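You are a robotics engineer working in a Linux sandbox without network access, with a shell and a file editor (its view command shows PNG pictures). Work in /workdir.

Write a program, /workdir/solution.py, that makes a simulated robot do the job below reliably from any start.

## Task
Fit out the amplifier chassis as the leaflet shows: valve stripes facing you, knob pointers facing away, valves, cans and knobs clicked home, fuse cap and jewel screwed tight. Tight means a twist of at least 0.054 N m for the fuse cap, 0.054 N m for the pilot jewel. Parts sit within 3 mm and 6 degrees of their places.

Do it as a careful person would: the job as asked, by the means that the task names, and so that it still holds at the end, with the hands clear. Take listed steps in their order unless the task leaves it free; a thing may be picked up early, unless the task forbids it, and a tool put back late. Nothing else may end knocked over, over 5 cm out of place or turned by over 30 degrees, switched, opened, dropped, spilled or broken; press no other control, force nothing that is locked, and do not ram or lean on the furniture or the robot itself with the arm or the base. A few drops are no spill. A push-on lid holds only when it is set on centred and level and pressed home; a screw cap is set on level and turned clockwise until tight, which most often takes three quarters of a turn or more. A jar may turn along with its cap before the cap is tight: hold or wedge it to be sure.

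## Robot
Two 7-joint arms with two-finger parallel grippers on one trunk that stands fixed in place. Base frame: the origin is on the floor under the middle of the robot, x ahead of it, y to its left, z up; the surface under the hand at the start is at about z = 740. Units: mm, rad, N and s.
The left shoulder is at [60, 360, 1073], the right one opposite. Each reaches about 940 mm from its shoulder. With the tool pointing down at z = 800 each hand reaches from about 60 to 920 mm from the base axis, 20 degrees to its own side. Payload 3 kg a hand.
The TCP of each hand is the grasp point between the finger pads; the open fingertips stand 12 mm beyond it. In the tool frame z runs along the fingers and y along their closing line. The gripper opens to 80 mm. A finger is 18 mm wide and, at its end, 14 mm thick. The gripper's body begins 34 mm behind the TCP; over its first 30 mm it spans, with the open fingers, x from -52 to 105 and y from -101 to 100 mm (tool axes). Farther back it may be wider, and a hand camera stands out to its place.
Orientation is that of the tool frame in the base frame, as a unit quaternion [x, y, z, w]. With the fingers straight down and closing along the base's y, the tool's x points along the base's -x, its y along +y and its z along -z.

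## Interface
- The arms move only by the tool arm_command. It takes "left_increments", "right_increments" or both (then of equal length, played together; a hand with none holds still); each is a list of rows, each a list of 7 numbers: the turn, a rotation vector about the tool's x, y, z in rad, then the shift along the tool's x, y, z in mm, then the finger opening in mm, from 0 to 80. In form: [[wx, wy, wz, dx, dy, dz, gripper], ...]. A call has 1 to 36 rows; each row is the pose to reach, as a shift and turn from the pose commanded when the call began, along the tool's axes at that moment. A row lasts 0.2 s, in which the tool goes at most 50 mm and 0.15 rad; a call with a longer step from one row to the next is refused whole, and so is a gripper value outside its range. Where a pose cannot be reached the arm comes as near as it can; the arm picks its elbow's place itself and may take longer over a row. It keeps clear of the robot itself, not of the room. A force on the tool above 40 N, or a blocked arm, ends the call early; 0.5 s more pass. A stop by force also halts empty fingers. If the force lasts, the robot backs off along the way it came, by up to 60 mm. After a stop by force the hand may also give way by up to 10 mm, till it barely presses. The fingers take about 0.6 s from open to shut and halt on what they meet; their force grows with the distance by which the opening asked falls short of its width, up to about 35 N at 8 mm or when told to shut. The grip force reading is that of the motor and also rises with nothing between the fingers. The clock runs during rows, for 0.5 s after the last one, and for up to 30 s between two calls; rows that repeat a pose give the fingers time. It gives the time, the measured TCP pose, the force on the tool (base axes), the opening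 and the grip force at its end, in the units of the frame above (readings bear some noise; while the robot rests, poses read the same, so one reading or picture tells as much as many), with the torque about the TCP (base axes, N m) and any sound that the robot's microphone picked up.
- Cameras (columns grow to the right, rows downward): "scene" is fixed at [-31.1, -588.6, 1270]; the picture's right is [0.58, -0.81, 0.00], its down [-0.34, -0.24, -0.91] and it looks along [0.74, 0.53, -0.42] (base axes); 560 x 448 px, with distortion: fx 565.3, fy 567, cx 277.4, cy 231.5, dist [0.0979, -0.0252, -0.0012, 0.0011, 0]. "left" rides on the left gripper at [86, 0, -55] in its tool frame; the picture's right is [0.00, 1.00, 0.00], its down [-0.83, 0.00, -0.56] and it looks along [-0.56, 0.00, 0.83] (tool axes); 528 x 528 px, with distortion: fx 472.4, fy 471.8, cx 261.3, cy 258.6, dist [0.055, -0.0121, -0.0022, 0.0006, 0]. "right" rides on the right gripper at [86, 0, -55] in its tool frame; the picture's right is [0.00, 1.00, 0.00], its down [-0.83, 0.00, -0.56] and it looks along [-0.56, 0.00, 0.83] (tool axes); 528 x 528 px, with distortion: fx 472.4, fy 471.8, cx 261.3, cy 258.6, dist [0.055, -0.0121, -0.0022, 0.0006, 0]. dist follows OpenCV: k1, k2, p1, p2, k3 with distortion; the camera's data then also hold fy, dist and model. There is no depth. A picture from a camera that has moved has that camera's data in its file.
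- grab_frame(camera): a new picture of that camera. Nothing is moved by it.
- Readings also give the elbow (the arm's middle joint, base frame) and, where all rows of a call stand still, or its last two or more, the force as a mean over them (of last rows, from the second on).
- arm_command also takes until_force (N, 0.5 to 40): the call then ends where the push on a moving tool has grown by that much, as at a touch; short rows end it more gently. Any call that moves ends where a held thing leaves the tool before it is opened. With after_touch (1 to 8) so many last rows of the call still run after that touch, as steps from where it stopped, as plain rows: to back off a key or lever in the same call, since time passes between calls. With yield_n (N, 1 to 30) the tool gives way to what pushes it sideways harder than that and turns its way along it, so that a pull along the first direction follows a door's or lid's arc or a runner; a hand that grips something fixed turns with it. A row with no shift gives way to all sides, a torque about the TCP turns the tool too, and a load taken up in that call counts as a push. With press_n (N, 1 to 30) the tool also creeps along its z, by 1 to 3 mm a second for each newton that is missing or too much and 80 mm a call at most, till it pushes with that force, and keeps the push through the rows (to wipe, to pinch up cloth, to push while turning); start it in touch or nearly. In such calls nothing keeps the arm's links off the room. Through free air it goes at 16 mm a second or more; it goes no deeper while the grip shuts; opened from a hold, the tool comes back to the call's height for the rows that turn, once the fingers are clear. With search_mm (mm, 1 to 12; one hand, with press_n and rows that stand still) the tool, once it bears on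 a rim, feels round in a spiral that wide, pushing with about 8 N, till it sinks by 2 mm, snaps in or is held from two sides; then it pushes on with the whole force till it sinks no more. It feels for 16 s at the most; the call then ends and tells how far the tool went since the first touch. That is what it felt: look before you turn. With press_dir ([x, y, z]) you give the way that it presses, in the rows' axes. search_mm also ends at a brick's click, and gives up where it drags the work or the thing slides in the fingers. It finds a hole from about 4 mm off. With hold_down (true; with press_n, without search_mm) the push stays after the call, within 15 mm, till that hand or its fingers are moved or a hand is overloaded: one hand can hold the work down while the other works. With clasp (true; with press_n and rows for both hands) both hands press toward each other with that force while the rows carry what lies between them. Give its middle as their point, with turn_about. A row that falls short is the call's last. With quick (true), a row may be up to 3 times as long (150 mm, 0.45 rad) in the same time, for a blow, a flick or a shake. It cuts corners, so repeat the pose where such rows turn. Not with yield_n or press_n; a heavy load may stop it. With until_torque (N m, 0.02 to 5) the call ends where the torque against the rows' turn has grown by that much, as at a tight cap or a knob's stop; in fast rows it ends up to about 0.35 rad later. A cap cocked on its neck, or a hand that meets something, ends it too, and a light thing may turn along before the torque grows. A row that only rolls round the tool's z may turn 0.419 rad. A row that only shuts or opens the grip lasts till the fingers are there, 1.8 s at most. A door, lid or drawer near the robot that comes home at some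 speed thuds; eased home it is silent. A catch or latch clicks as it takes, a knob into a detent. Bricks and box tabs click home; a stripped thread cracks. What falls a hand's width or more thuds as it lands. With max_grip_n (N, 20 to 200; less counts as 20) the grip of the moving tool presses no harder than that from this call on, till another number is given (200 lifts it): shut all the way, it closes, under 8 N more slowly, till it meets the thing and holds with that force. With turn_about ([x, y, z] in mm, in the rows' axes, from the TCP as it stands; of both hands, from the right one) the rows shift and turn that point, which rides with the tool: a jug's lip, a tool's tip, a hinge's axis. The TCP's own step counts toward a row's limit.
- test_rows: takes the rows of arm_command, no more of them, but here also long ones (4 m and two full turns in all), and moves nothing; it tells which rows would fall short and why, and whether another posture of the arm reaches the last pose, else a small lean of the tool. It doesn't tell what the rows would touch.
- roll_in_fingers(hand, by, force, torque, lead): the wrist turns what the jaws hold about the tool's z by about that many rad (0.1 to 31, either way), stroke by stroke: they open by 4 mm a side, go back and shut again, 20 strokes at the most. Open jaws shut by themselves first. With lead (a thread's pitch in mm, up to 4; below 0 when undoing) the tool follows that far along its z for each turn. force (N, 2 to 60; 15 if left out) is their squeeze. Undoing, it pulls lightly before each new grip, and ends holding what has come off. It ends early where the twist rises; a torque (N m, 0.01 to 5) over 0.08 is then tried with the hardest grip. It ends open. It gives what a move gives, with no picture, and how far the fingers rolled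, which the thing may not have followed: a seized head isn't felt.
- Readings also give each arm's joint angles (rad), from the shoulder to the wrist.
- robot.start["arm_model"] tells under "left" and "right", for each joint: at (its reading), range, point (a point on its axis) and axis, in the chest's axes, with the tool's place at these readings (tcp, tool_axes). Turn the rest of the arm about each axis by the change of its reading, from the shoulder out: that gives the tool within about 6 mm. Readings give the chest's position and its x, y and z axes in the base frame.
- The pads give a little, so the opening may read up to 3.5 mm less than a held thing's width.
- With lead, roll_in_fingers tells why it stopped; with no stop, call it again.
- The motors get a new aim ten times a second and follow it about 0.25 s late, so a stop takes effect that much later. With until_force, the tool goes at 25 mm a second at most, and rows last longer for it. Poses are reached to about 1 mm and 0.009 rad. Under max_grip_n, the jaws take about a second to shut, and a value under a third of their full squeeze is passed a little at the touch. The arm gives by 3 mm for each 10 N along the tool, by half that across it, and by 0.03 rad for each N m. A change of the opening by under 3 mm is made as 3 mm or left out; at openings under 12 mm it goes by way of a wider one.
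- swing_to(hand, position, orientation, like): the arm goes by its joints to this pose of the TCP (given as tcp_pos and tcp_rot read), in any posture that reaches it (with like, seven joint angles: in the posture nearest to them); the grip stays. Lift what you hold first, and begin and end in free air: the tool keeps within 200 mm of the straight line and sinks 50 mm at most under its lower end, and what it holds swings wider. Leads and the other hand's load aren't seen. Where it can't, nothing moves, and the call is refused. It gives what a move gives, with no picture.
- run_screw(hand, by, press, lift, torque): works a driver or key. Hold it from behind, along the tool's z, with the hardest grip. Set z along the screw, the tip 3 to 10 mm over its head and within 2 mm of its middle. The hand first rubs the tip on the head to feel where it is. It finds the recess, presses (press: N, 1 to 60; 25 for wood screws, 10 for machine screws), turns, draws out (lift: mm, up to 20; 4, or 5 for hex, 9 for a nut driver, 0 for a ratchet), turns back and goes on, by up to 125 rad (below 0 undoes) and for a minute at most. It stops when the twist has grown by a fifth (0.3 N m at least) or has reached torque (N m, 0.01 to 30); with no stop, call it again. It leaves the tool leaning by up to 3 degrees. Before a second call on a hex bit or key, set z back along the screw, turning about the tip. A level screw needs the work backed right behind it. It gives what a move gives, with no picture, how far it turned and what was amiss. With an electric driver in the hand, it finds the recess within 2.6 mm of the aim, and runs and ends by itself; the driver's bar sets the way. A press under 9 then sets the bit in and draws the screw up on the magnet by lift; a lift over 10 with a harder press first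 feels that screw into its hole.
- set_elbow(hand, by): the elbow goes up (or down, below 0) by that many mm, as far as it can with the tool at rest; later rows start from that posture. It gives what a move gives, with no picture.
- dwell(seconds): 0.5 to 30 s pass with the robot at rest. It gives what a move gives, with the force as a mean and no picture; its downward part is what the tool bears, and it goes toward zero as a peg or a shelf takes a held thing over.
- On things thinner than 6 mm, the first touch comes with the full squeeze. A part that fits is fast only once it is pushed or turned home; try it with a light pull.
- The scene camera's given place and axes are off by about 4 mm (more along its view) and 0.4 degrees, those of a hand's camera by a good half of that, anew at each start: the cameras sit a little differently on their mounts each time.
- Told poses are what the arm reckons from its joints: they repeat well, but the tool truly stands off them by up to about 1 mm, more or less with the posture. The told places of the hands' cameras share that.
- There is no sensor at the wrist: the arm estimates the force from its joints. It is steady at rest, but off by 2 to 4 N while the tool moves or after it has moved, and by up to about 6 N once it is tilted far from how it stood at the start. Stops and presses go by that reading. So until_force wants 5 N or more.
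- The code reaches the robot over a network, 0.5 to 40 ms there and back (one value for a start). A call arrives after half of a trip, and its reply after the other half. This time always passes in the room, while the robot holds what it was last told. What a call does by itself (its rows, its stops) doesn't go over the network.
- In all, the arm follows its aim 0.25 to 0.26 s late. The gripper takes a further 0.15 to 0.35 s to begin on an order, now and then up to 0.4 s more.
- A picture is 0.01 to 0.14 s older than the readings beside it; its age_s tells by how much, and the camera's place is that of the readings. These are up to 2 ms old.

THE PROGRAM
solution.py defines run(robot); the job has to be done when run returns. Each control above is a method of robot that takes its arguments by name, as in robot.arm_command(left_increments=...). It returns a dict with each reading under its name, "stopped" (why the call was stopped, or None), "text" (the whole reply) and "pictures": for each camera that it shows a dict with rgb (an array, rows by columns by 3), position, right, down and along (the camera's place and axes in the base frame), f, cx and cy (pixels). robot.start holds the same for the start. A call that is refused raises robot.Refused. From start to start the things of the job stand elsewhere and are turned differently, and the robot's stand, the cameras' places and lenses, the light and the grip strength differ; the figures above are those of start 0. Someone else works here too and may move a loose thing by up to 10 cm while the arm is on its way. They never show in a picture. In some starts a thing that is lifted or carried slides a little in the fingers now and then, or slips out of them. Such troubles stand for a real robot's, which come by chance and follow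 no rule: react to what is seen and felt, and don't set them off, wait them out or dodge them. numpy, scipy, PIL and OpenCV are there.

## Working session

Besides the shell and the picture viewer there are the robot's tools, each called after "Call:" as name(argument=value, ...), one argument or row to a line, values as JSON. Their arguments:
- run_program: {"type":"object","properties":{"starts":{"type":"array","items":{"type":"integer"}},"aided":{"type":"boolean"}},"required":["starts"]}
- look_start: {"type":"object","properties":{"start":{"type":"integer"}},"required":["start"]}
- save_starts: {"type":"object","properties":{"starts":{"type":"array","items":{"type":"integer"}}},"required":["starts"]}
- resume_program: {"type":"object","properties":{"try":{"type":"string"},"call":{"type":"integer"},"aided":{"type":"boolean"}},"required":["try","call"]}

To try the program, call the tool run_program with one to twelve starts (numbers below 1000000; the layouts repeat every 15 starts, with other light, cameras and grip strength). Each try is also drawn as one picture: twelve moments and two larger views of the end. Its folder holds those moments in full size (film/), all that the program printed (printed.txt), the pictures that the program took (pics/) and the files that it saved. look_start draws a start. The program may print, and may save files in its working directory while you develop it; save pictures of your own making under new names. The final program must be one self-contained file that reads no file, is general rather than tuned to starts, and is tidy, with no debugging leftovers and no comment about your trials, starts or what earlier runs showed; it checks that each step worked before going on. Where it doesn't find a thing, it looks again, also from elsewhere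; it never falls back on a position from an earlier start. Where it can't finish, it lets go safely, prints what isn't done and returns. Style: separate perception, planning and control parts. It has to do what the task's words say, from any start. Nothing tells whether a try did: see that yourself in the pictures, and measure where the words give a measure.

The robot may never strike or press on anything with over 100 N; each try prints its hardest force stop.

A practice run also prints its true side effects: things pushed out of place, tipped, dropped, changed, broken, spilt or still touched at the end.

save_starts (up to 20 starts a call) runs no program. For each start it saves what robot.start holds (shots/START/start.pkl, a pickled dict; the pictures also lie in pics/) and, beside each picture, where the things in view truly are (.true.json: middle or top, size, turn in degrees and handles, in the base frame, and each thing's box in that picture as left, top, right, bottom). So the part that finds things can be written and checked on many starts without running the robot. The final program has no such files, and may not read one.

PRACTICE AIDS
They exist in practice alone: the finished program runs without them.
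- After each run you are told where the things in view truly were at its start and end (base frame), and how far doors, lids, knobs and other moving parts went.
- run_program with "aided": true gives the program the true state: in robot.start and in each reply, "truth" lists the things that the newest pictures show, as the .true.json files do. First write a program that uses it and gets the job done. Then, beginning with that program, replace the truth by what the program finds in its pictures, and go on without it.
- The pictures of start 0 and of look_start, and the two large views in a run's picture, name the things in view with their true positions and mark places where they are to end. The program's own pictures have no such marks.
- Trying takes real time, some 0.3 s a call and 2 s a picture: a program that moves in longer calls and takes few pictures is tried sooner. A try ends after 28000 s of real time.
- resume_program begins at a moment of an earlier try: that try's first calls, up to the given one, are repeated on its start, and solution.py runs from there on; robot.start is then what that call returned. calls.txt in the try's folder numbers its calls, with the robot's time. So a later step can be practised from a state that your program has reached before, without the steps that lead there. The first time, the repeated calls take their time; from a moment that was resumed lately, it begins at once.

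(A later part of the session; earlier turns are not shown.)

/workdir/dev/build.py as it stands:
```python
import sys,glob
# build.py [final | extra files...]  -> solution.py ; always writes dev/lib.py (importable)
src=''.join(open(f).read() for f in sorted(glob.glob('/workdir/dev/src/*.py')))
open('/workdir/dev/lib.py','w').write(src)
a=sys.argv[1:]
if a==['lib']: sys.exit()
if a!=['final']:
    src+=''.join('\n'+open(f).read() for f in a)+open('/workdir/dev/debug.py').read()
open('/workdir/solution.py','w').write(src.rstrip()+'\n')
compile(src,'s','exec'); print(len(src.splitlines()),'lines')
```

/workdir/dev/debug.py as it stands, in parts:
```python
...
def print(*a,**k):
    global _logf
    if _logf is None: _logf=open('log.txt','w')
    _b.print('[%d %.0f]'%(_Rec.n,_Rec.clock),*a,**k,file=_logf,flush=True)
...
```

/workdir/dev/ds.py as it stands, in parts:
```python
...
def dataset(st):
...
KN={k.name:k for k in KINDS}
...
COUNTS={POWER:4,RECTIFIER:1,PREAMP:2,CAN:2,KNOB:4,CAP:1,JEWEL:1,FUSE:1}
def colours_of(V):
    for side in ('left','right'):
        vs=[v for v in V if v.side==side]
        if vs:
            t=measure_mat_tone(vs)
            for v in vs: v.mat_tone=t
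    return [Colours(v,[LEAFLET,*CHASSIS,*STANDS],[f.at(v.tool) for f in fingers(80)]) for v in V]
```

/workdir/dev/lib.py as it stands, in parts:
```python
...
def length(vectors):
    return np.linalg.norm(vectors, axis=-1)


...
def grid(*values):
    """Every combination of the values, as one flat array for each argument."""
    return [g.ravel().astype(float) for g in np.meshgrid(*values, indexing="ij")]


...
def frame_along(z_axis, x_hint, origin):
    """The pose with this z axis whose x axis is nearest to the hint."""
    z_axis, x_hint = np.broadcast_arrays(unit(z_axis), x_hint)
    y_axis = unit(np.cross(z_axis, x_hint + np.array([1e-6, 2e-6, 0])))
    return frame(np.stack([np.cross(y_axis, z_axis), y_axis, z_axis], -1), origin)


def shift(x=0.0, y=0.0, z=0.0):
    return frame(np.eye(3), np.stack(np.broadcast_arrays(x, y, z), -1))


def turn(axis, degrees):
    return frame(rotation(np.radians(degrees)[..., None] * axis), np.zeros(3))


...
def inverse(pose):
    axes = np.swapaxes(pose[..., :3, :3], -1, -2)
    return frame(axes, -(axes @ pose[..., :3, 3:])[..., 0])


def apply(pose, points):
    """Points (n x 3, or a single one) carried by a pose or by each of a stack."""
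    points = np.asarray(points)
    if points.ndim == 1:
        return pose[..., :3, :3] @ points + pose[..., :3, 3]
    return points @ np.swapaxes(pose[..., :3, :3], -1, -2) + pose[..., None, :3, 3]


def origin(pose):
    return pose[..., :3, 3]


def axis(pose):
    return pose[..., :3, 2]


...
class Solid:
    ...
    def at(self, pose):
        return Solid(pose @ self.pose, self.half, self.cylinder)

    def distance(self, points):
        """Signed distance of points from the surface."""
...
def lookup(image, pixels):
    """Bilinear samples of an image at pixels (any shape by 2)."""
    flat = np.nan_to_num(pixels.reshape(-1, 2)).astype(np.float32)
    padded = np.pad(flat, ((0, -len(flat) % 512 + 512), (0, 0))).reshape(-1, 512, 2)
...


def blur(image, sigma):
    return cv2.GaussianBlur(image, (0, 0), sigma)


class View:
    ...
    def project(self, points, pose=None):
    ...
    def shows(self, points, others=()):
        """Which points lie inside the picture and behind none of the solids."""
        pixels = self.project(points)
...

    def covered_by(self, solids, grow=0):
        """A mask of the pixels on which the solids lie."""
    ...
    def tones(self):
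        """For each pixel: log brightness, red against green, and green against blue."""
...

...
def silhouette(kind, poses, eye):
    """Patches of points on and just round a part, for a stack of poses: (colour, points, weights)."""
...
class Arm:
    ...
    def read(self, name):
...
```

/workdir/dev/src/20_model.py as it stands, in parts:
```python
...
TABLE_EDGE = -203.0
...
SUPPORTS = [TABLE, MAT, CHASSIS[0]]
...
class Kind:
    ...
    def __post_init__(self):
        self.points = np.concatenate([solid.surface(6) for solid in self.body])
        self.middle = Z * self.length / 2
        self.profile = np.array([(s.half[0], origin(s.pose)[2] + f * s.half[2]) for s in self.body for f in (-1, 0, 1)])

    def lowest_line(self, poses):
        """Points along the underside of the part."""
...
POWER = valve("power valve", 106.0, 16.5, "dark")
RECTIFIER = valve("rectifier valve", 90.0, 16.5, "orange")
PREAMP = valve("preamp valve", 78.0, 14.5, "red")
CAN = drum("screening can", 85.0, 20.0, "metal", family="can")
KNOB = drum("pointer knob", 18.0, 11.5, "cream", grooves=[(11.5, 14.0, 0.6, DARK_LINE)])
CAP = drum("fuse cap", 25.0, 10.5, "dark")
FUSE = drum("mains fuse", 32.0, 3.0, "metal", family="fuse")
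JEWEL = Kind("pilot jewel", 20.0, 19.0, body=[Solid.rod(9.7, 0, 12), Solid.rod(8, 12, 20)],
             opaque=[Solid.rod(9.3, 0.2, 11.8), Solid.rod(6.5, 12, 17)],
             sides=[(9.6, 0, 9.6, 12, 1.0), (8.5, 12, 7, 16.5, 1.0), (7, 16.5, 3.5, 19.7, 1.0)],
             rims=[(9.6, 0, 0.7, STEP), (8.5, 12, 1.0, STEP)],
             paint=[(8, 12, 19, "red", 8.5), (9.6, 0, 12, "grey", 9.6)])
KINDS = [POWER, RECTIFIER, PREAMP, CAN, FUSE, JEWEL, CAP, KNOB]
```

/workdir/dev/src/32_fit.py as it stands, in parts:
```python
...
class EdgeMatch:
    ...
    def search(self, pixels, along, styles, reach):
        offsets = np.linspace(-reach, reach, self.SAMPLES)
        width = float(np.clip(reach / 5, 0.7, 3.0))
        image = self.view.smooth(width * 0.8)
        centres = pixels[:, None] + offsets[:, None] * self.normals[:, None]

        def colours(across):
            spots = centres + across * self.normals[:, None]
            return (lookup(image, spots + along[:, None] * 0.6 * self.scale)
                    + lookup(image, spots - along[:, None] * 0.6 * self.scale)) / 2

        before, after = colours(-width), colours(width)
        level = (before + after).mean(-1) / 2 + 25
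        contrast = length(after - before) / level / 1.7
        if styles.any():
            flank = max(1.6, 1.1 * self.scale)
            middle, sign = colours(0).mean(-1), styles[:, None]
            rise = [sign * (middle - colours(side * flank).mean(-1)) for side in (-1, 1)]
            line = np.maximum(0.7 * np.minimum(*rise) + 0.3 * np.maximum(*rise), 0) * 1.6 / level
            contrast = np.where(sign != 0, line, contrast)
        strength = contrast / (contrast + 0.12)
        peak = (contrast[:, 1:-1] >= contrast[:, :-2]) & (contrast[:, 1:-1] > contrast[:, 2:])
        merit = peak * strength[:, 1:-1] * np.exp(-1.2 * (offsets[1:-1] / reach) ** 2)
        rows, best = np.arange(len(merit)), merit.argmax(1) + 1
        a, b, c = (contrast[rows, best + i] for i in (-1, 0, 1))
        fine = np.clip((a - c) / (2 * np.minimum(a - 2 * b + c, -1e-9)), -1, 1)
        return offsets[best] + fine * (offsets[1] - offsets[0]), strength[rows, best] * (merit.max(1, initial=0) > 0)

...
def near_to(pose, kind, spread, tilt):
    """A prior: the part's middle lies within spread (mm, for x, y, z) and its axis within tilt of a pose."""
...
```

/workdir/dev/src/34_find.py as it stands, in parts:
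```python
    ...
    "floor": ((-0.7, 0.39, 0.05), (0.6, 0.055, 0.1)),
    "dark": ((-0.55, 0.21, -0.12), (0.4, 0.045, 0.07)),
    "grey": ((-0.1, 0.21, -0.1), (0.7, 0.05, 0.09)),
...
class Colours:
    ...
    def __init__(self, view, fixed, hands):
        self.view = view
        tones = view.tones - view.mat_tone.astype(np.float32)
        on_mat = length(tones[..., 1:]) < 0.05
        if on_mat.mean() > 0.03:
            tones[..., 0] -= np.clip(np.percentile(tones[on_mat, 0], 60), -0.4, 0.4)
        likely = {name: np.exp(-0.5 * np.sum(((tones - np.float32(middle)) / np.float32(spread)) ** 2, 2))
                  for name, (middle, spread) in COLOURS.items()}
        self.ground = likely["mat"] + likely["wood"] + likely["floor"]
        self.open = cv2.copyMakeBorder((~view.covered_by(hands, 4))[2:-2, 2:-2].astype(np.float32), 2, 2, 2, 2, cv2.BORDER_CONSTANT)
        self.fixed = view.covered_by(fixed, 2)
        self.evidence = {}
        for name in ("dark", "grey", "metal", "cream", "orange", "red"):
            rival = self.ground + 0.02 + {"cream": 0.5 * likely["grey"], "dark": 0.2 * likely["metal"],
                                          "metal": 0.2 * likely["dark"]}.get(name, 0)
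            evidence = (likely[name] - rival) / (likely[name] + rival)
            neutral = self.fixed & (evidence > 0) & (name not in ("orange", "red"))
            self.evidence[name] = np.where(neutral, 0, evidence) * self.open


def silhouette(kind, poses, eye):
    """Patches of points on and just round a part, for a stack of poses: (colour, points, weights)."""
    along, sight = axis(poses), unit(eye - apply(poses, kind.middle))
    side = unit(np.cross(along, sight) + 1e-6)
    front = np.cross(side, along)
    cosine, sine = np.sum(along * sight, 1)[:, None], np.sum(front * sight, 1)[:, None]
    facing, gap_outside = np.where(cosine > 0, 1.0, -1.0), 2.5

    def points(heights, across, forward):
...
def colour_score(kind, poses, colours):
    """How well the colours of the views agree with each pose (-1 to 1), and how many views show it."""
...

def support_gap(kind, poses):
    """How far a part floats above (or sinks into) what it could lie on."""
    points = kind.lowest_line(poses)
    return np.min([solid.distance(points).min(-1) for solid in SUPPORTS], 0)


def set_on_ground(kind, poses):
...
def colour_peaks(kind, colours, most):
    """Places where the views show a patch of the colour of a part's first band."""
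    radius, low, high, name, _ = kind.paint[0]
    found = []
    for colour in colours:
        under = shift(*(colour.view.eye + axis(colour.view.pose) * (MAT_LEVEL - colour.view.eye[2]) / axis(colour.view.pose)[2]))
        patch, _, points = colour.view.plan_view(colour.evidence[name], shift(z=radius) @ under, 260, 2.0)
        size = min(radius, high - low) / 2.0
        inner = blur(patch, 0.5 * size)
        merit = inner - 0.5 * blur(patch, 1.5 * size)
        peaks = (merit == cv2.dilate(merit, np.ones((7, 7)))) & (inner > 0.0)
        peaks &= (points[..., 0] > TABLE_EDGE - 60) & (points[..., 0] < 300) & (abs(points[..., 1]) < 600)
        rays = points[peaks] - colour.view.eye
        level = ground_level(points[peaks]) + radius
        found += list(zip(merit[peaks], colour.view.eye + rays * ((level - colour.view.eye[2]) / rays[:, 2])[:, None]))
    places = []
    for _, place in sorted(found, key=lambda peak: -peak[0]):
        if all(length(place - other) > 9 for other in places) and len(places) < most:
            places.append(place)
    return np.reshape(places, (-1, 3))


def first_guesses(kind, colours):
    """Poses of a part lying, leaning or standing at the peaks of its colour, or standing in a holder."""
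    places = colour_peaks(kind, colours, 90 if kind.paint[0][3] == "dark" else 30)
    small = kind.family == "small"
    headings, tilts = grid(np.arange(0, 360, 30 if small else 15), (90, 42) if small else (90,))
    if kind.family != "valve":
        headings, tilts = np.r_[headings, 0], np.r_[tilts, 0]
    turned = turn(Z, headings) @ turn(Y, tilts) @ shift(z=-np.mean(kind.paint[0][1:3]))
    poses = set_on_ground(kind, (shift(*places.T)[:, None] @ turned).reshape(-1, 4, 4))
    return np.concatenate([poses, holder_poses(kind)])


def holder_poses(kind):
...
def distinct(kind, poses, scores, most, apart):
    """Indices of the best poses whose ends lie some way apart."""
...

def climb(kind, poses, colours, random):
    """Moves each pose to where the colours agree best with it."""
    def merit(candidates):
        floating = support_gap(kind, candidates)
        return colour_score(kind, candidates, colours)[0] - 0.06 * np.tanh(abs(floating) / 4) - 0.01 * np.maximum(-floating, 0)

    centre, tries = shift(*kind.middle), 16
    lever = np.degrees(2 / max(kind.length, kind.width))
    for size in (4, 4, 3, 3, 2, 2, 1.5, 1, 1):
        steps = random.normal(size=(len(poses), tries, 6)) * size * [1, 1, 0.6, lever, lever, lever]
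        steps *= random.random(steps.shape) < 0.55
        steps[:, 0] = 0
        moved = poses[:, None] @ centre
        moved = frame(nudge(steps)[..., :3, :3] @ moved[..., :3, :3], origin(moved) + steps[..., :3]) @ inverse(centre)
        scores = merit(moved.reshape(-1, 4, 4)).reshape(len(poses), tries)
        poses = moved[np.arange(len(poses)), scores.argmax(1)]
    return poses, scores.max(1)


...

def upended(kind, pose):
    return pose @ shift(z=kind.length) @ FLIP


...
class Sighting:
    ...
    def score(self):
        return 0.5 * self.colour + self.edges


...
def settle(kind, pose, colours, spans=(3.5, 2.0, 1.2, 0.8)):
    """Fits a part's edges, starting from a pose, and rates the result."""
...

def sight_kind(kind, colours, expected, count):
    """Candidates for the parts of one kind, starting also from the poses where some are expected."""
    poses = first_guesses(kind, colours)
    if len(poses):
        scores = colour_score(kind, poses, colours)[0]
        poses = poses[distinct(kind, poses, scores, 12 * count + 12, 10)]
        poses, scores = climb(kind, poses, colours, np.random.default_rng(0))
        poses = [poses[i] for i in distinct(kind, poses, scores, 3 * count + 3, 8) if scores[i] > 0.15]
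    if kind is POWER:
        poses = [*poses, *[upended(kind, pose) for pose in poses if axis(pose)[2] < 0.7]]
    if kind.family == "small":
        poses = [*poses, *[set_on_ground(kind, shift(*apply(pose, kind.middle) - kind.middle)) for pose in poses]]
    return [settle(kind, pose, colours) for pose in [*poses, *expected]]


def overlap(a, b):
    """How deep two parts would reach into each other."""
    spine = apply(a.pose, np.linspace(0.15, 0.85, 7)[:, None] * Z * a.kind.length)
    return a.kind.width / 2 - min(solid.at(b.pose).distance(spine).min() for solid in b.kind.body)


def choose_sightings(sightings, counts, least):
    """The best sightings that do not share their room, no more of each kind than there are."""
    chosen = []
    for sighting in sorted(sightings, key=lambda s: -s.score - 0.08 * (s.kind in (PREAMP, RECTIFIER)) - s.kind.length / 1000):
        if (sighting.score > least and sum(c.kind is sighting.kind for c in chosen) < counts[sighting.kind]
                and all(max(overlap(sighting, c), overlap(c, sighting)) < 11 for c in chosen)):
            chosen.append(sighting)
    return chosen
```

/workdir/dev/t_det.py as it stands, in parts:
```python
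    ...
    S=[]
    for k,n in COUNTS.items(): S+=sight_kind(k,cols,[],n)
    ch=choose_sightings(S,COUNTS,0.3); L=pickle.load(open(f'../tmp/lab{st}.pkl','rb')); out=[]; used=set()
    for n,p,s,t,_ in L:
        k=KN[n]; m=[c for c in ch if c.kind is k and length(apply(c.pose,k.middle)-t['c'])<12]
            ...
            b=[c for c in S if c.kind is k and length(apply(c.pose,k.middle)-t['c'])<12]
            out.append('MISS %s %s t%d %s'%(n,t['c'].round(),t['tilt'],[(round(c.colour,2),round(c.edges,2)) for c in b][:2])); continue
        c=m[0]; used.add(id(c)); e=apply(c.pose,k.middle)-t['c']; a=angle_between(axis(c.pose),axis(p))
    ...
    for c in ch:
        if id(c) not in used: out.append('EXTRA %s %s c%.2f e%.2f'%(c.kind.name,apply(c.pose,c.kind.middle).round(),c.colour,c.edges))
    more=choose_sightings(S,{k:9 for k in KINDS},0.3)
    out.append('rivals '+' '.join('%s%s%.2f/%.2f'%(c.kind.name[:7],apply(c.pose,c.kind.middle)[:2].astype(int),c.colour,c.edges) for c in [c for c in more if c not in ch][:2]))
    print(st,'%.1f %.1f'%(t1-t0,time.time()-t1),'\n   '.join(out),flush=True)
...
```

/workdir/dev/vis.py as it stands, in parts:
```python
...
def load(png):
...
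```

View /workdir/tmp/m.png

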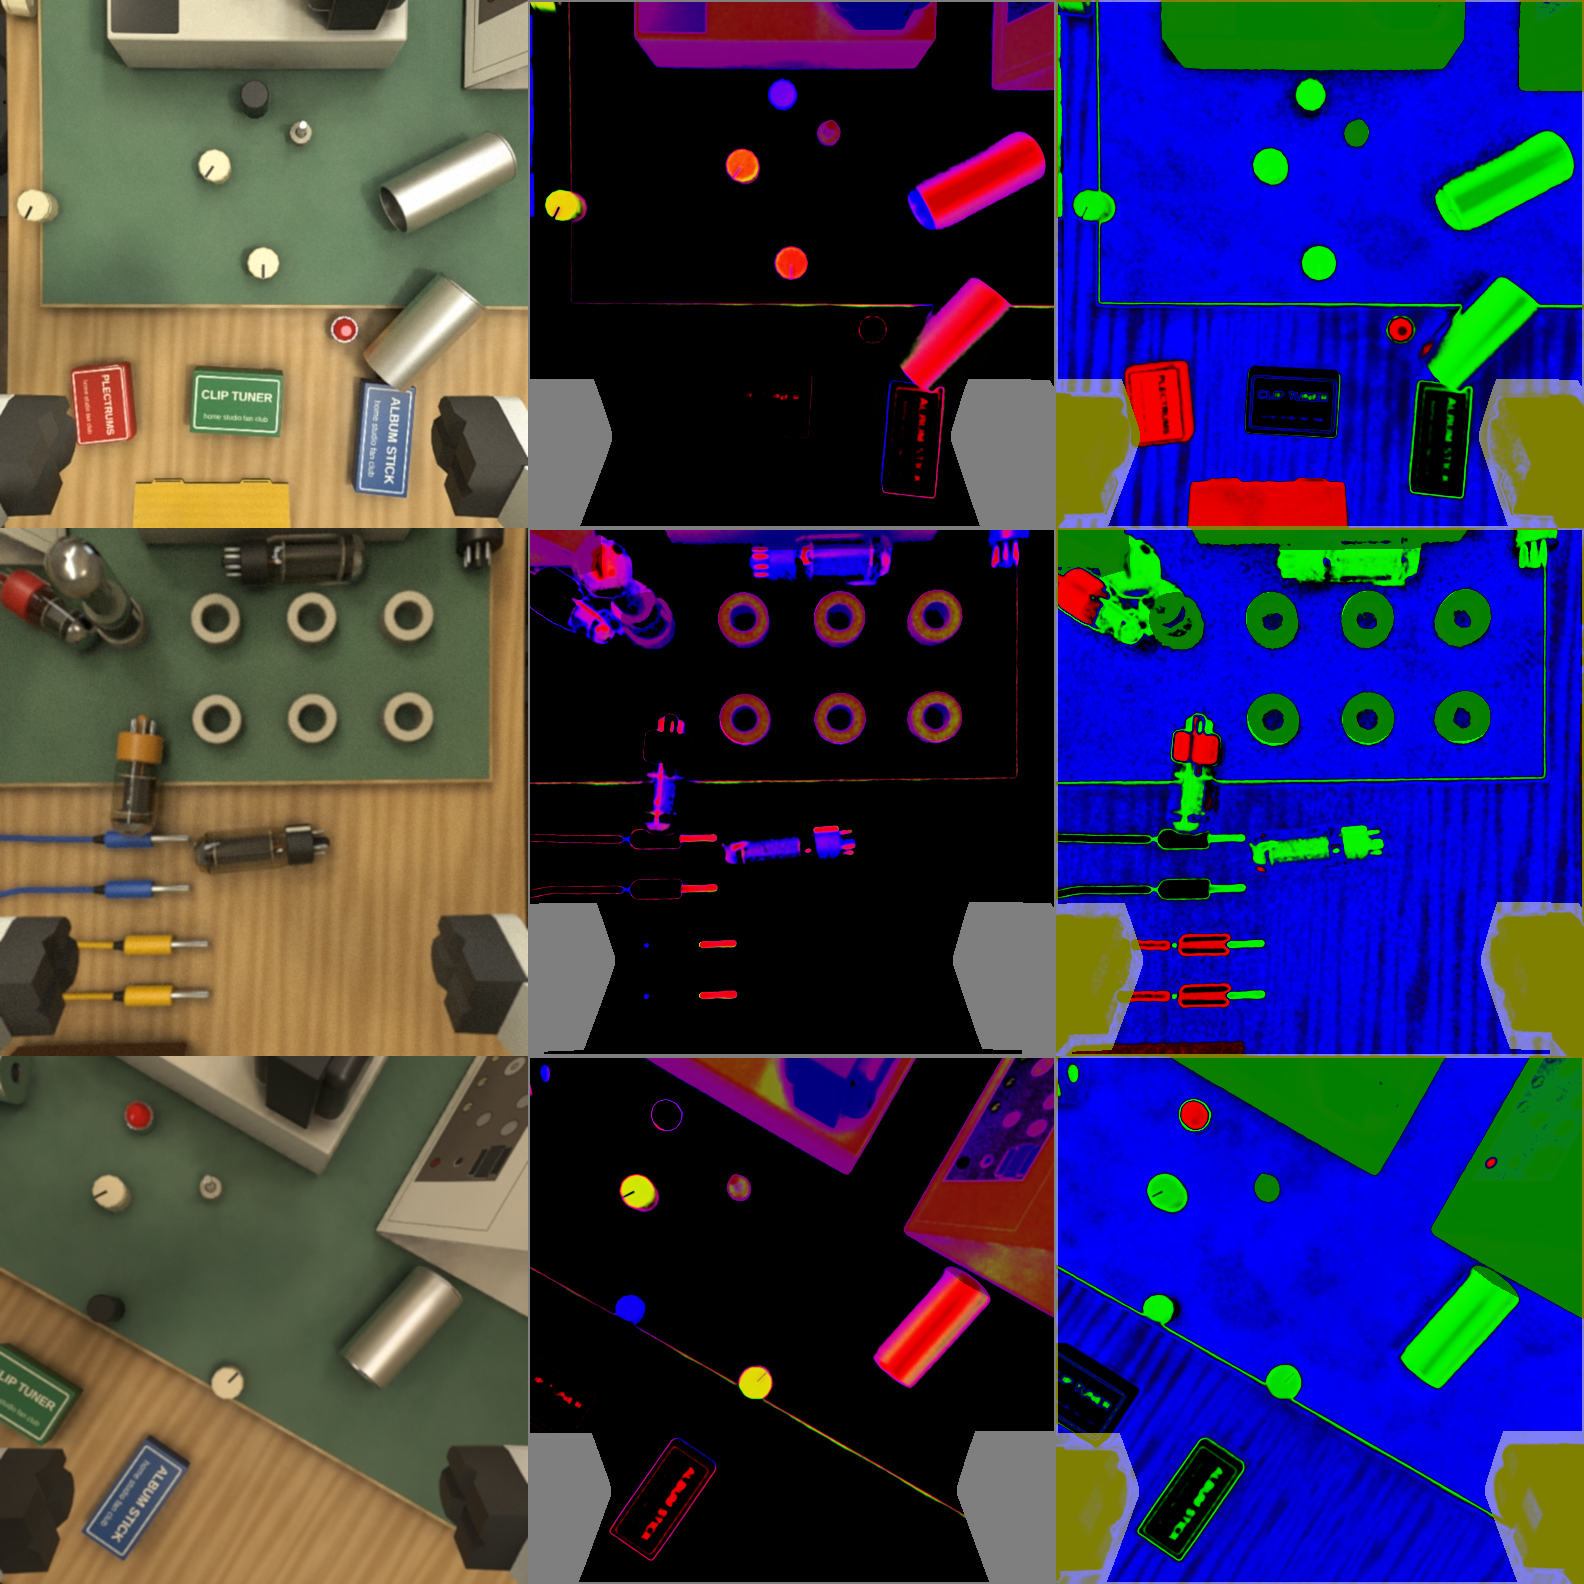

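```bash
cd /workdir/dev; python3 - <<'E'
s=open('src/20_model.py').read()
s=s.replace('''self.profile = np.array([(s.half[0], origin(s.pose)[2] + f * s.half[2]) for s in self.body for f in (-1, 0, 1)])''',
'''self.profile = np.array([(s.half[0], origin(s.pose)[2] + height) for s in self.body
                                 for height in np.linspace(-s.half[2], s.half[2], int(s.half[2] / 2.5) + 2)])''')
s=s.replace('85.0, 20.0, "metal"','85.0, 20.0, "grey"').replace('11.5, "cream"','11.5, "bright"').replace('3.0, "metal"','3.0, "grey"')
open('src/20_model.py','w').write(s)
s=open('src/32_fit.py').read()
s=s.replace('''        contrast = length(after - before) / level / 1.7
''','''        hues = [-np.diff(np.log(side + 12), axis=-1) * [2.5, 1.5] for side in (before, after)]
        contrast = np.hypot((after - before).mean(-1) / level, 0.7 * length(hues[1] - hues[0]))
''')
open('src/32_fit.py','w').write(s)

s=open('src/34_find.py').read()
a=s.index('    "dark": ((-0.55'); b=s.index('    "orange"')
s=s[:a]+'''    "grey": ((0.1, 0.215, -0.09), (0.9, 0.05, 0.09)),
'''+s[b:]
a=s.index('        self.fixed = view.covered_by'); b=s.index('def silhouette')
s=s[:a]+'''        plain = view.covered_by(fixed, 2)
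        found = {name: likely[name] / (likely[name] + self.ground + 0.02) for name in ("grey", "orange", "red")}
        found["dark"] = found["grey"] * np.clip((0.3 - tones[..., 0]) / 0.3, 0, 1)
        found["bright"] = found["grey"] * np.clip((tones[..., 0] - 0.0) / 0.35, 0, 1)
        self.evidence = {}
        for name, share in found.items():
            evidence = blur(2 * share - 1, 1.2)
            self.evidence[name] = self.open * np.where(plain & (name not in ("orange", "red")), np.minimum(evidence, 0), evidence)

    def explain(self, solids):
        """Pixels of a part that has been recognised speak for no other."""
        covered = self.view.covered_by(solids, 1)
        for name, evidence in self.evidence.items():
            evidence[covered] = np.minimum(evidence[covered], -0.2)


'''+s[b:]
s=s.replace('''def support_gap(kind, poses):
    """How far a part floats above (or sinks into) what it could lie on."""
    points = kind.lowest_line(poses)
    return np.min([solid.distance(points).min(-1) for solid in SUPPORTS], 0)
''','''def support_gaps(kind, poses):
    """How far each half of a part floats above (or sinks into) what it could lie on."""
    gaps = np.min([solid.distance(kind.lowest_line(poses)) for solid in SUPPORTS], 0)
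    upper = kind.profile[:, 1] > kind.length / 2
    return np.stack([gaps[..., ~upper].min(-1), gaps[..., upper].min(-1)], -1)
''')
s=s.replace("(points[..., 0] > TABLE_EDGE - 60)","(points[..., 0] > TABLE_EDGE - 50)")
s=s.replace('''    places = colour_peaks(kind, colours, 90 if kind.paint[0][3] == "dark" else 30)''','''    places = colour_peaks(kind, colours, 90 if kind.length > 80 else 30)''')
s=s.replace('''    return np.concatenate([poses, holder_poses(kind)])
''','''    return poses[apply(poses, kind.middle)[:, 0] > TABLE_EDGE - 25]
''')
s=s.replace('or standing at the peaks of its colour, or standing in a holder."""','or standing at the peaks of its colour."""')
a=s.index('def climb('); b=s.index('def upended')
s=s[:a]+'''def stands(poses):
    return axis(poses)[..., 2] > 0.995


def climb(kind, poses, colours):
    """Moves each pose, on the ground, to where the colours agree best with it."""
    along, across, swing, tip = grid(*[(0, -1, 1)] * 4)
    lever = np.degrees(2 / max(kind.length, 1.5 * kind.width))
    for size in (5, 3.5, 2.5, 1.5, 1):
        centred = frame_along(Z, axis(poses), apply(poses, kind.middle))[:, None]
        lying = ~stands(poses)[:, None]
        moves = shift(size * along, size * across) @ turn(Z, size * lever * swing) @ turn(Y, size * lever * tip * lying)
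        moved = set_on_ground(kind, centred @ moves @ inverse(centred) @ poses[:, None])
        scores = colour_score(kind, moved.reshape(-1, 4, 4), colours)[0].reshape(len(poses), -1)
        scores -= 0.12 * np.tanh(support_gaps(kind, moved).max(-1) / 40) * lying * (kind.length > 40)
        poses = moved[np.arange(len(poses)), scores.argmax(1)]
    return poses, scores.max(1)


def resting(kind, pose):
    """A prior: the part stays near a pose, and most likely touches what it lies on."""
    if stands(pose):
        return near_to(pose, kind, np.array([6.0, 6.0, 0.1]), 1.5 if kind.family == "valve" else 0.1)
    loose = near_to(pose, kind, np.array([6.0, 6.0, 4.0]), 12.0)
    return lambda poses: np.c_[loose(poses), 5 * np.tanh(support_gaps(kind, poses) / 2.5)]


'''+s[b:]
a=s.index('def sight_kind(')
s=s[:a]+'''def sight_kind(kind, colours, expected, count):
    """Candidates for the parts of one kind, starting also from the poses where some are expected."""
    poses = [] if kind is FUSE else first_guesses(kind, colours)
    if len(poses):
        scores = colour_score(kind, poses, colours)[0]
        poses = poses[distinct(kind, poses, scores, 6 * count + 8, 12)]
        poses, scores = climb(kind, poses, colours)
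        poses = [poses[i] for i in distinct(kind, poses, scores, 3 * count + 3, 8) if scores[i] > 0.2]
    if kind is POWER:
        poses = [*poses, *[upended(kind, pose) for pose in poses]]
    if kind.family == "small":
        poses = [*poses, *[set_on_ground(kind, shift(*apply(pose, kind.middle))) for pose in poses if not stands(pose)]]
    held = holder_poses(kind)
    held = held[colour_score(kind, held, colours)[0] > -0.1] if len(held) else held
    return [settle(kind, pose, colours) for pose in [*poses, *held, *expected]]


def overlap(a, b):
    """How deep two parts would reach into each other."""
    spine = apply(a.pose, np.linspace(0.15, 0.85, 7)[:, None] * Z * a.kind.length)
    return a.kind.width / 2 - min(solid.at(b.pose).distance(spine).min() for solid in b.kind.body)


def find_parts(colours, counts, expected=(), least=0.3):
    """The best sightings that do not share their room, no more of each kind than there are."""
    chosen = []
    for kind in (RECTIFIER, PREAMP, CAN, POWER, JEWEL, KNOB, CAP, FUSE):
        if not counts.get(kind):
            continue
        sightings = sight_kind(kind, colours, [part.pose for part in expected if part.kind is kind], counts[kind])
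        ALL.extend(sightings)
        for sighting in sorted(sightings, key=lambda s: -s.score):
            if (sighting.score > least and sum(c.kind is kind for c in chosen) < counts[kind]
                    and all(max(overlap(sighting, c), overlap(c, sighting)) < 11 for c in chosen)):
                chosen.append(sighting)
                for colour in colours:
                    colour.explain([solid.at(sighting.pose) for solid in kind.body])
    return chosen
ALL=[]
'''
s=s.replace("        return 0.5 * self.colour + self.edges","        return 0.5 * self.colour + self.edges + 0.05 * stands(self.pose)")
open('src/34_find.py','w').write(s)
s=open('t_det.py').read()
s=s.replace('''    S=[]
    for k,n in COUNTS.items(): S+=sight_kind(k,cols,[],n)
    ch=choose_sightings(S,COUNTS,0.3);''','''    ALL.clear(); S=ALL
    ch=find_parts(cols,COUNTS);''')
s=s.replace("    more=choose_sightings(S,{k:9 for k in KINDS},0.3)\n","    more=sorted([s for s in S if all(length(apply(s.pose,s.kind.middle)-apply(c.pose,c.kind.middle))>30 for c in ch)],key=lambda s:-s.score)\n")
s=s.replace("[(round(c.colour,2),round(c.edges,2)) for c in b][:2]","['%.2f/%.2f'%(c.colour,c.edges) for c in b][:2]")
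s=s.replace("if id(c) not in used:","if id(c) not in used and not (c.kind is JEWEL and c.score>0.7):")
open('t_det.py','w').write(s)
E
cat > rundet.sh <<'E'
python3 build.py lib; export OMP_NUM_THREADS=1; python3 t_det.py 0 1 2 3 4 5 > ../tmp/a.txt & python3 t_det.py 6 7 8 9 10 11 > ../tmp/b.txt; wait; cat ../tmp/a.txt ../tmp/b.txt
E
bash rundet.sh
```

```text
0 0.8 7.5 mains fuse [  30. -245.  -37.] t0 e[ 1.1 -0.   1.2] a2 c0.08 e0.37
   power valve [ 45. 414. -49.] t91 e[0.3 5.4 0.8] a4 c0.31 e0.20
   power valve [114. 255.   2.] t0 e[ 0.7 -0.8 -0.8] a0 c0.31 e0.34
   MISS screening can [ 135. -285.  -33.] t90 []
   MISS screening can [ 121. -395.  -36.] t78 ['0.40/0.20', '0.40/0.19']
   MISS pointer knob [-185. -142.  -54.] t86 []
   EXTRA screening can [ 113. -298.  -11.] c0.59 e0.19
   EXTRA screening can [ 153. -277.  -10.] c0.47 e0.16
   EXTRA pointer knob [299. 203. -44.] c0.27 e0.14
   rivals pilot j[-107 -438]0.47/0.35 pilot j[-136 -432]0.47/0.34
1 0.8 7.5 power valve [-145.   33.  -38.] t90 e[-1.7  3.2  1. ] a178 c0.63 e0.30
   MISS screening can [-162. -269.  -34.] t90 []
   pointer knob [  76. -351.  -45.] t0 e[-2.9 -1.2  0.5] a9 c0.73 e0.38
   pointer knob [-143. -343.  -45.] t0 e[-3.4 -0.9  0.5] a9 c0.62 e0.42
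   MISS pointer knob [-165. -394.  -57.] t0 []
   pointer knob [ 203. -348.  -45.] t0 e[-2.7 -2.3  0.5] a2 c0.64 e0.50
   fuse cap [ -27. -264.  -42.] t0 e[-2.9 -1.2  1. ] a1 c0.50 e0.35
   MISS mains fuse [  31. -245.  -38.] t0 ['0.05/0.18']
   screening can [  90. -257.  -34.] t90 e[ 2.  -8.9  0.8] a6 c0.40 e0.25
   EXTRA screening can [-142. -280.  -11.] c0.52 e0.16
   rivals pilot j[-104 -456]0.49/0.31 pilot j[-109 -445]0.47/0.28
2 0.7 7.4 mains fuse [  31. -246.  -37.] t0 e[-0.6  0.1  1.3] a3 c0.09 e0.39
   power valve [109. 287. -37.] t90 e[2.6 1.9 0.8] a2 c0.59 e0.25
   power valve [107. 216. -37.] t91 e[ 2.7 -0.7  0.9] a180 c0.43 e0.29
   MISS screening can [ 149. -255.  -33.] t90 ['0.57/0.27', '0.57/0.27']
   screening can [ -17. -397.  -37.] t101 e[ 8.5 -2.9  4.9] a9 c0.49 e0.26
   MISS pointer knob [-191. -121.  -54.] t86 []
   EXTRA screening can [ 142. -257.  -22.] c0.57 e0.38
   rivals pilot j[-105 -473]0.49/0.38 pilot j[-105 -474]0.35/0.35
3 0.7 7.2 mains fuse [  33. -244.  -37.] t0 e[-2.  -0.8  0.9] a6 c0.07 e0.37
   power valve [  2. 350. -37.] t90 e[ 0.2 -5.3  0.4] a2 c0.50 e0.29
   MISS power valve [114. 256.   2.] t0 ['0.09/0.33']
   MISS rectifier valve [ 99. 400. -49.] t92 []
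   MISS screening can [ 206. -267.  -33.] t90 ['0.37/0.15', '0.37/0.15']
   MISS screening can [-166. -258.  -33.] t90 []
   MISS pointer knob [-190.  -29.  -54.] t86 []
   EXTRA rectifier valve [114. 254.  -7.] c0.31 e0.32
   EXTRA screening can [-139. -259.  -10.] c0.51 e0.12
   EXTRA screening can [-211. -306.  -23.] c0.46 e0.13
   EXTRA power valve [-228. -103.  -46.] c0.39 e0.18
   rivals preamp [230 280]0.27/0.48 rectifi[111 377]0.40/0.31
4 0.7 7.6 mains fuse [  30. -245.  -37.] t0 e[ 0.9 -0.2  1.1] a4 c0.08 e0.31
   power valve [-218.  267.  -49.] t90 e[-3.4  3.7  3.2] a3 c0.28 e0.28
   power valve [-102.  500.  -49.] t90 e[-3.5 -3.1  0.7] a4 c0.44 e0.18
   MISS preamp valve [ 42. 256. -12.] t0 ['0.24/0.34']
   MISS rectifier valve [-179.  210.  -39.] t108 []
   MISS screening can [ 143. -264.  -33.] t90 ['0.35/0.15', '0.36/0.13']
   screening can [ 111. -423.  -44.] t90 e[ 9.7 -4.  -0.8] a1 c0.47 e0.20
   MISS pointer knob [  52. -416.  -54.] t86 []
   EXTRA rectifier valve [ 42. 255.  -7.] c0.28 e0.30
   EXTRA preamp valve [-124. -455.  -49.] c0.35 e0.28
   EXTRA screening can [ 145. -244.  -33.] c0.38 e0.14
   rivals pilot j[-120 -491]0.54/0.35 pilot j[ -97 -486]0.36/0.31
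5 0.9 8.5 mains fuse [  31. -245.  -37.] t0 e[-0.2 -0.2  1. ] a3 c0.08 e0.40
   screening can [ 200. -275.  -33.] t90 e[ 0.8  9.4 -0. ] a1 c0.38 e0.15
   pointer knob [ 175. -353.  -44.] t0 e[ 2.7 -0.1  2.6] a13 c0.72 e0.63
   rivals pilot j[-102 -473]0.53/0.35 pilot j[-137 -432]0.56/0.33
6 1.0 7.6 mains fuse [  30. -245.  -37.] t0 e[ 0.6 -0.8  0.5] a4 c0.09 e0.39
   power valve [-15. 214. -37.] t91 e[ 2.  -0.9  0.1] a1 c0.46 e0.25
   power valve [-153.  169.  -37.] t90 e[ 0.5 -6.7  0.1] a176 c0.63 e0.25
   power valve [ 11. 429. -49.] t90 e[-2.3  1.4  0.2] a6 c0.37 e0.23
   power valve [115. 254.   2.] t0 e[ 0.3 -0.5 -1.4] a0 c0.30 e0.30
   preamp valve [-181.   24.  -41.] t115 e[ 3.5 -1.4  1.1] a5 c0.46 e0.30
   screening can [ 146. -245.  -33.] t90 e[ 7.8  0.6 -0.4] a1 c0.52 e0.26
   screening can [ -59. -409.  -40.] t97 e[ 3.7 -0.6  3. ] a18 c0.51 e0.22
   MISS pointer knob [-185.  -27.  -51.] t42 []
   MISS pilot jewel [  89. -420.  -55.] t90 ['0.49/0.38', '0.06/0.35']
   EXTRA pilot jewel [-106. -474.  -52.] c0.51 e0.39
   rivals pilot j[  90 -420]0.49/0.38 pilot j[-110 -440]0.44/0.30
7 0.7 7.5 mains fuse [  31. -246.  -36.] t0 e[-0.7  1.2  0.3] a5 c0.08 e0.36
   power valve [151. 253. -36.] t90 e[-1.5 -1.4 -0. ] a180 c0.34 e0.39
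   MISS screening can [ 193. -277.  -32.] t90 []
   MISS pilot jewel [-158. -359.  -42.] t0 []
   EXTRA screening can [ 168. -282.  -11.] c0.57 e0.24
   EXTRA pilot jewel [-104. -472.  -52.] c0.47 e0.39
   rivals pilot j[-128 -439]0.48/0.36 pilot j[-108 -438]0.45/0.35
8 0.6 7.2 mains fuse [  31. -245.  -38.] t0 e[-0.2 -0.1  1.7] a4 c0.08 e0.37
   power valve [-62. 369. -38.] t91 e[-2.4 -0.8  1.3] a4 c0.48 e0.30
   power valve [-156.  216.  -38.] t89 e[-2.1 -0.2  1.4] a1 c0.50 e0.23
   power valve [ 11. 343. -38.] t90 e[-0.2 -2.5  1.2] a2 c0.54 e0.24
   power valve [106. 288. -38.] t90 e[-4.2 -0.8  1.3] a0 c0.51 e0.25
   MISS screening can [   0. -387.  -34.] t90 []
   EXTRA screening can [   2. -385.  -20.] c0.54 e0.21
   rivals pilot j[-105 -472]0.51/0.38 pilot j[-107 -438]0.49/0.35
9 0.5 6.5 mains fuse [  32. -245.  -37.] t0 e[-1.9 -1.   0.6] a6 c0.08 e0.41
   power valve [ 54. 418. -49.] t90 e[-0.7  0.4  0.3] a9 c0.45 e0.25
   power valve [164. 255. -37.] t91 e[-2.1 -0.1  0.1] a2 c0.38 e0.35
   screening can [ 175. -290.  -33.] t90 e[-3.4 -1.1  6.8] a10 c0.61 e0.35
   MISS screening can [-144. -181.  -33.] t90 []
   pointer knob [-184. -317.  -51.] t40 e[-1.8  0.1 -5.4] a37 c0.46 e0.29
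   EXTRA screening can [-140. -208.  -11.] c0.41 e0.20
   EXTRA pointer knob [-137. -139.  -44.] c0.47 e0.23
   rivals pilot j[-106 -472]0.50/0.39 pilot j[-131 -474]0.41/0.33
10 0.7 7.5 mains fuse [  32. -244.  -36.] t0 e[-0.7 -1.5  0. ] a4 c0.10 e0.41
   power valve [-34. 219. -36.] t90 e[ 0.2 -2.2 -0.3] a3 c0.43 e0.31
   power valve [188. 255. -36.] t91 e[-0.3 -3.8 -0.3] a179 c0.35 e0.36
   MISS preamp valve [ 41. 256. -11.] t0 ['0.22/0.38']
   MISS rectifier valve [-137.  474.  -48.] t90 ['0.40/0.27']
   MISS screening can [ 137. -267.  -32.] t90 []
   MISS screening can [-134. -377.  -32.] t90 ['0.42/0.18', '0.40/0.17']
   EXTRA rectifier valve [ 42. 254.  -7.] c0.24 e0.35
   EXTRA preamp valve [-132. -478.  -49.] c0.32 e0.30
   EXTRA screening can [ 120. -284.  -11.] c0.46 e0.18
   EXTRA screening can [-112. -371.  -10.] c0.50 e0.15
   rivals pilot j[-101 -487]0.47/0.40 pilot j[-101 -466]0.49/0.32
11 0.6 7.1 mains fuse [  31. -245.  -38.] t0 e[-0.7  0.   1.8] a3 c0.08 e0.38
   power valve [-157.  309.  -38.] t91 e[ 0.7 -3.1  1.4] a179 c0.47 e0.40
   power valve [ 81. 402. -50.] t90 e[-1.1  2.5  1.3] a6 c0.38 e0.35
   power valve [145. 285. -38.] t90 e[ 0.1 -3.6  1.4] a176 c0.37 e0.39
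   MISS screening can [ 108. -239.  -34.] t90 []
   MISS screening can [ -68. -378.  -34.] t90 []
   EXTRA screening can [ -64. -370.  -23.] c0.43 e0.15
   EXTRA screening can [ 124. -229.  -33.] c0.33 e0.17
   rivals pilot j[-105 -473]0.55/0.37 pilot j[-129 -474]0.59/0.27
```

```bash
cd /workdir/dev; cat > t_dbg.py <<'E'
from ds import *
C,V,T=dataset(5); V=[v for v in V if not v.close]; cols=colours_of(V)
L=pickle.load(open(f'../tmp/lab5.pkl','rb'))
for n,p,s,t,_ in L:
    k=KN[n]
    if k in (CAN,):
        print(n,t['c'],colour_score(k,shift(y=np.arange(-12,13,3.))@p,cols)[0], origin(set_on_ground(k,p))-origin(p))
        for c in cols:
            if c.view.shows(t['c'][None])[0]: print([ (round(float(w[0,0])),lookup(c.evidence[nm],c.view.project(P))[0].round(1).tolist()) for nm,P,w in silhouette(k,p[None],c.view.eye)])
g=first_guesses(CAN,cols); sc=colour_score(CAN,g,cols)[0]; i=distinct(CAN,g,sc,8,12); print(len(g),np.c_[apply(g[i],CAN.middle),axis(g[i]),sc[i]])
g,sc=climb(CAN,g[i],cols); print(np.c_[apply(g,CAN.middle),axis(g),sc])
E
python3 t_dbg.py
```

```text
screening can [ 200.45 -275.34  -32.96] [0.18 0.18 0.2  0.27 0.39 0.38 0.4  0.39 0.34] [0.  0.  0.1]
[(1000, [0.8999999761581421, 0.800000011920929, 0.8999999761581421, -1.0, 0.8999999761581421, 0.800000011920929, 0.8999999761581421, -1.0, 0.8999999761581421, 0.800000011920929, 0.8999999761581421, -1.0, 0.8999999761581421, 0.800000011920929, 0.8999999761581421, -1.0, 0.8999999761581421, 0.800000011920929, 1.0, -1.0, 0.8999999761581421, 0.800000011920929, 0.8999999761581421, -1.0, 0.800000011920929, 0.800000011920929, 0.8999999761581421, -1.0, 0.800000011920929, 0.800000011920929, 0.8999999761581421, -1.0]), (-450, [-0.699999988079071, -1.0, -0.4000000059604645, -1.0, -0.6000000238418579, -1.0, -0.6000000238418579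, -1.0, -0.6000000238418579, -1.0, -0.800000011920929, -1.0, -0.800000011920929, -1.0, -0.699999988079071, -1.0]), (0, [0.699999988079071, 0.8999999761581421, 0.8999999761581421, 0.8999999761581421, 0.8999999761581421, 0.8999999761581421]), (-280, [-1.0, -0.8999999761581421, -0.8999999761581421, -1.0]), (27, [0.699999988079071, 0.800000011920929, 0.8999999761581421, 0.8999999761581421, 0.8999999761581421, 0.8999999761581421]), (-280, [0.5, 0.800000011920929, 0.8999999761581421, -0.8999999761581421])]
screening can [-140.1  -175.8   -32.96] [0.24 0.26 0.33 0.36 0.51 0.42 0.36 0.31 0.26] [0.   0.   0.24]
[(976, [0.8999999761581421, 0.800000011920929, 0.8999999761581421, -0.4000000059604645, 0.8999999761581421, 0.800000011920929, 0.8999999761581421, -0.8999999761581421, 0.8999999761581421, 0.800000011920929, 0.8999999761581421, -0.8999999761581421, 0.8999999761581421, 0.800000011920929, 0.8999999761581421, -0.8999999761581421, 0.8999999761581421, 0.800000011920929, 0.8999999761581421, -0.8999999761581421, 0.8999999761581421, 0.800000011920929, 0.8999999761581421, -0.8999999761581421, 0.8999999761581421, 0.800000011920929, 0.8999999761581421, -0.8999999761581421, 0.5, 0.800000011920929, 0.8999999761581421, -0.800000011920929]), (-439, [-0.5, -0.4000000059604645, -0.6000000238418579, -0.20000000298023224, -0.10000000149011612, -0.699999988079071, -0.800000011920929, -0.5, -1.0, -0.800000011920929, -1.0, -0.800000011920929, -1.0, -1.0, -1.0, -1.0]), (0, [0.800000011920929, 0.8999999761581421, 1.0, 0.8999999761581421, 0.8999999761581421, 0.800000011920929]), (-280, [-1.0, -1.0, -0.8999999761581421, -0.800000011920929]), (261, [0.8999999761581421, 0.8999999761581421, 0.8999999761581421, 0.699999988079071, 0.800000011920929, 0.6000000238418579]), (-280, [-0.699999988079071, -0.4000000059604645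, -0.8999999761581421, -1.0])]
[(948, [0.0, 0.8999999761581421, 0.8999999761581421, 0.699999988079071, 0.0, 0.8999999761581421, 0.8999999761581421, 0.699999988079071, 0.8999999761581421, 0.8999999761581421, 0.8999999761581421, 0.6000000238418579, 0.8999999761581421, 0.8999999761581421, 0.8999999761581421, 0.20000000298023224, 0.8999999761581421, 0.8999999761581421, 0.8999999761581421, 0.10000000149011612, 0.8999999761581421, 0.8999999761581421, 0.8999999761581421, -0.10000000149011612, 0.4000000059604645, 0.8999999761581421, 0.8999999761581421, -0.20000000298023224, -0.800000011920929, 0.8999999761581421, 0.8999999761581421, 0.10000000149011612]), (-427, [-0.5, -0.6000000238418579, -0.800000011920929, -0.30000001192092896, -0.5, -0.20000000298023224, -0.5, -0.10000000149011612, -0.800000011920929, -0.0, -1.0, -1.0, -1.0, -1.0, -1.0, -1.0]), (382, [-0.800000011920929, 0.30000001192092896, -1.0, -1.0, 0.800000011920929, -0.8999999761581421]), (-280, [-1.0, -1.0, -0.8999999761581421, -1.0]), (0, [0.8999999761581421, 0.800000011920929, 0.0, 0.8999999761581421, 0.800000011920929, 0.8999999761581421]), (-280, [-0.800000011920929, -0.699999988079071, -1.0, -1.0])]
575 [[ 211.97 -292.38  -33.     -0.5     0.87    0.      0.32]
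 [ 211.97 -292.38  -33.      0.5    -0.87    0.      0.32]
 [ 195.97 -256.38  -33.      0.5    -0.87    0.      0.26]
 [ 195.97 -256.38  -33.     -0.5     0.87    0.      0.26]
 [ 210.58  272.37  -33.     -0.87    0.5     0.      0.25]
 [ 210.58  272.37  -33.      0.87   -0.5     0.      0.25]
 [-134.73 -157.32  -33.      0.26    0.97    0.      0.25]
 [-134.73 -157.32  -33.     -0.26   -0.97    0.      0.25]]
[[ 211.55 -293.73  -30.54   -0.47    0.88    0.06    0.35]
 [ 211.55 -293.73  -30.54    0.47   -0.88   -0.06    0.35]
 [ 200.84 -266.22  -33.      0.42   -0.91    0.      0.44]
 [ 200.84 -266.22  -33.     -0.42    0.91    0.      0.44]
 [ 208.09  277.75  -29.57   -0.92    0.38    0.08    0.36]
 [ 208.09  277.75  -29.57    0.92   -0.38   -0.08    0.36]
 [-135.45 -170.82  -22.79    0.23    0.94   -0.26    0.43]
 [-135.45 -170.82  -22.79   -0.23   -0.94    0.26    0.42]]
```

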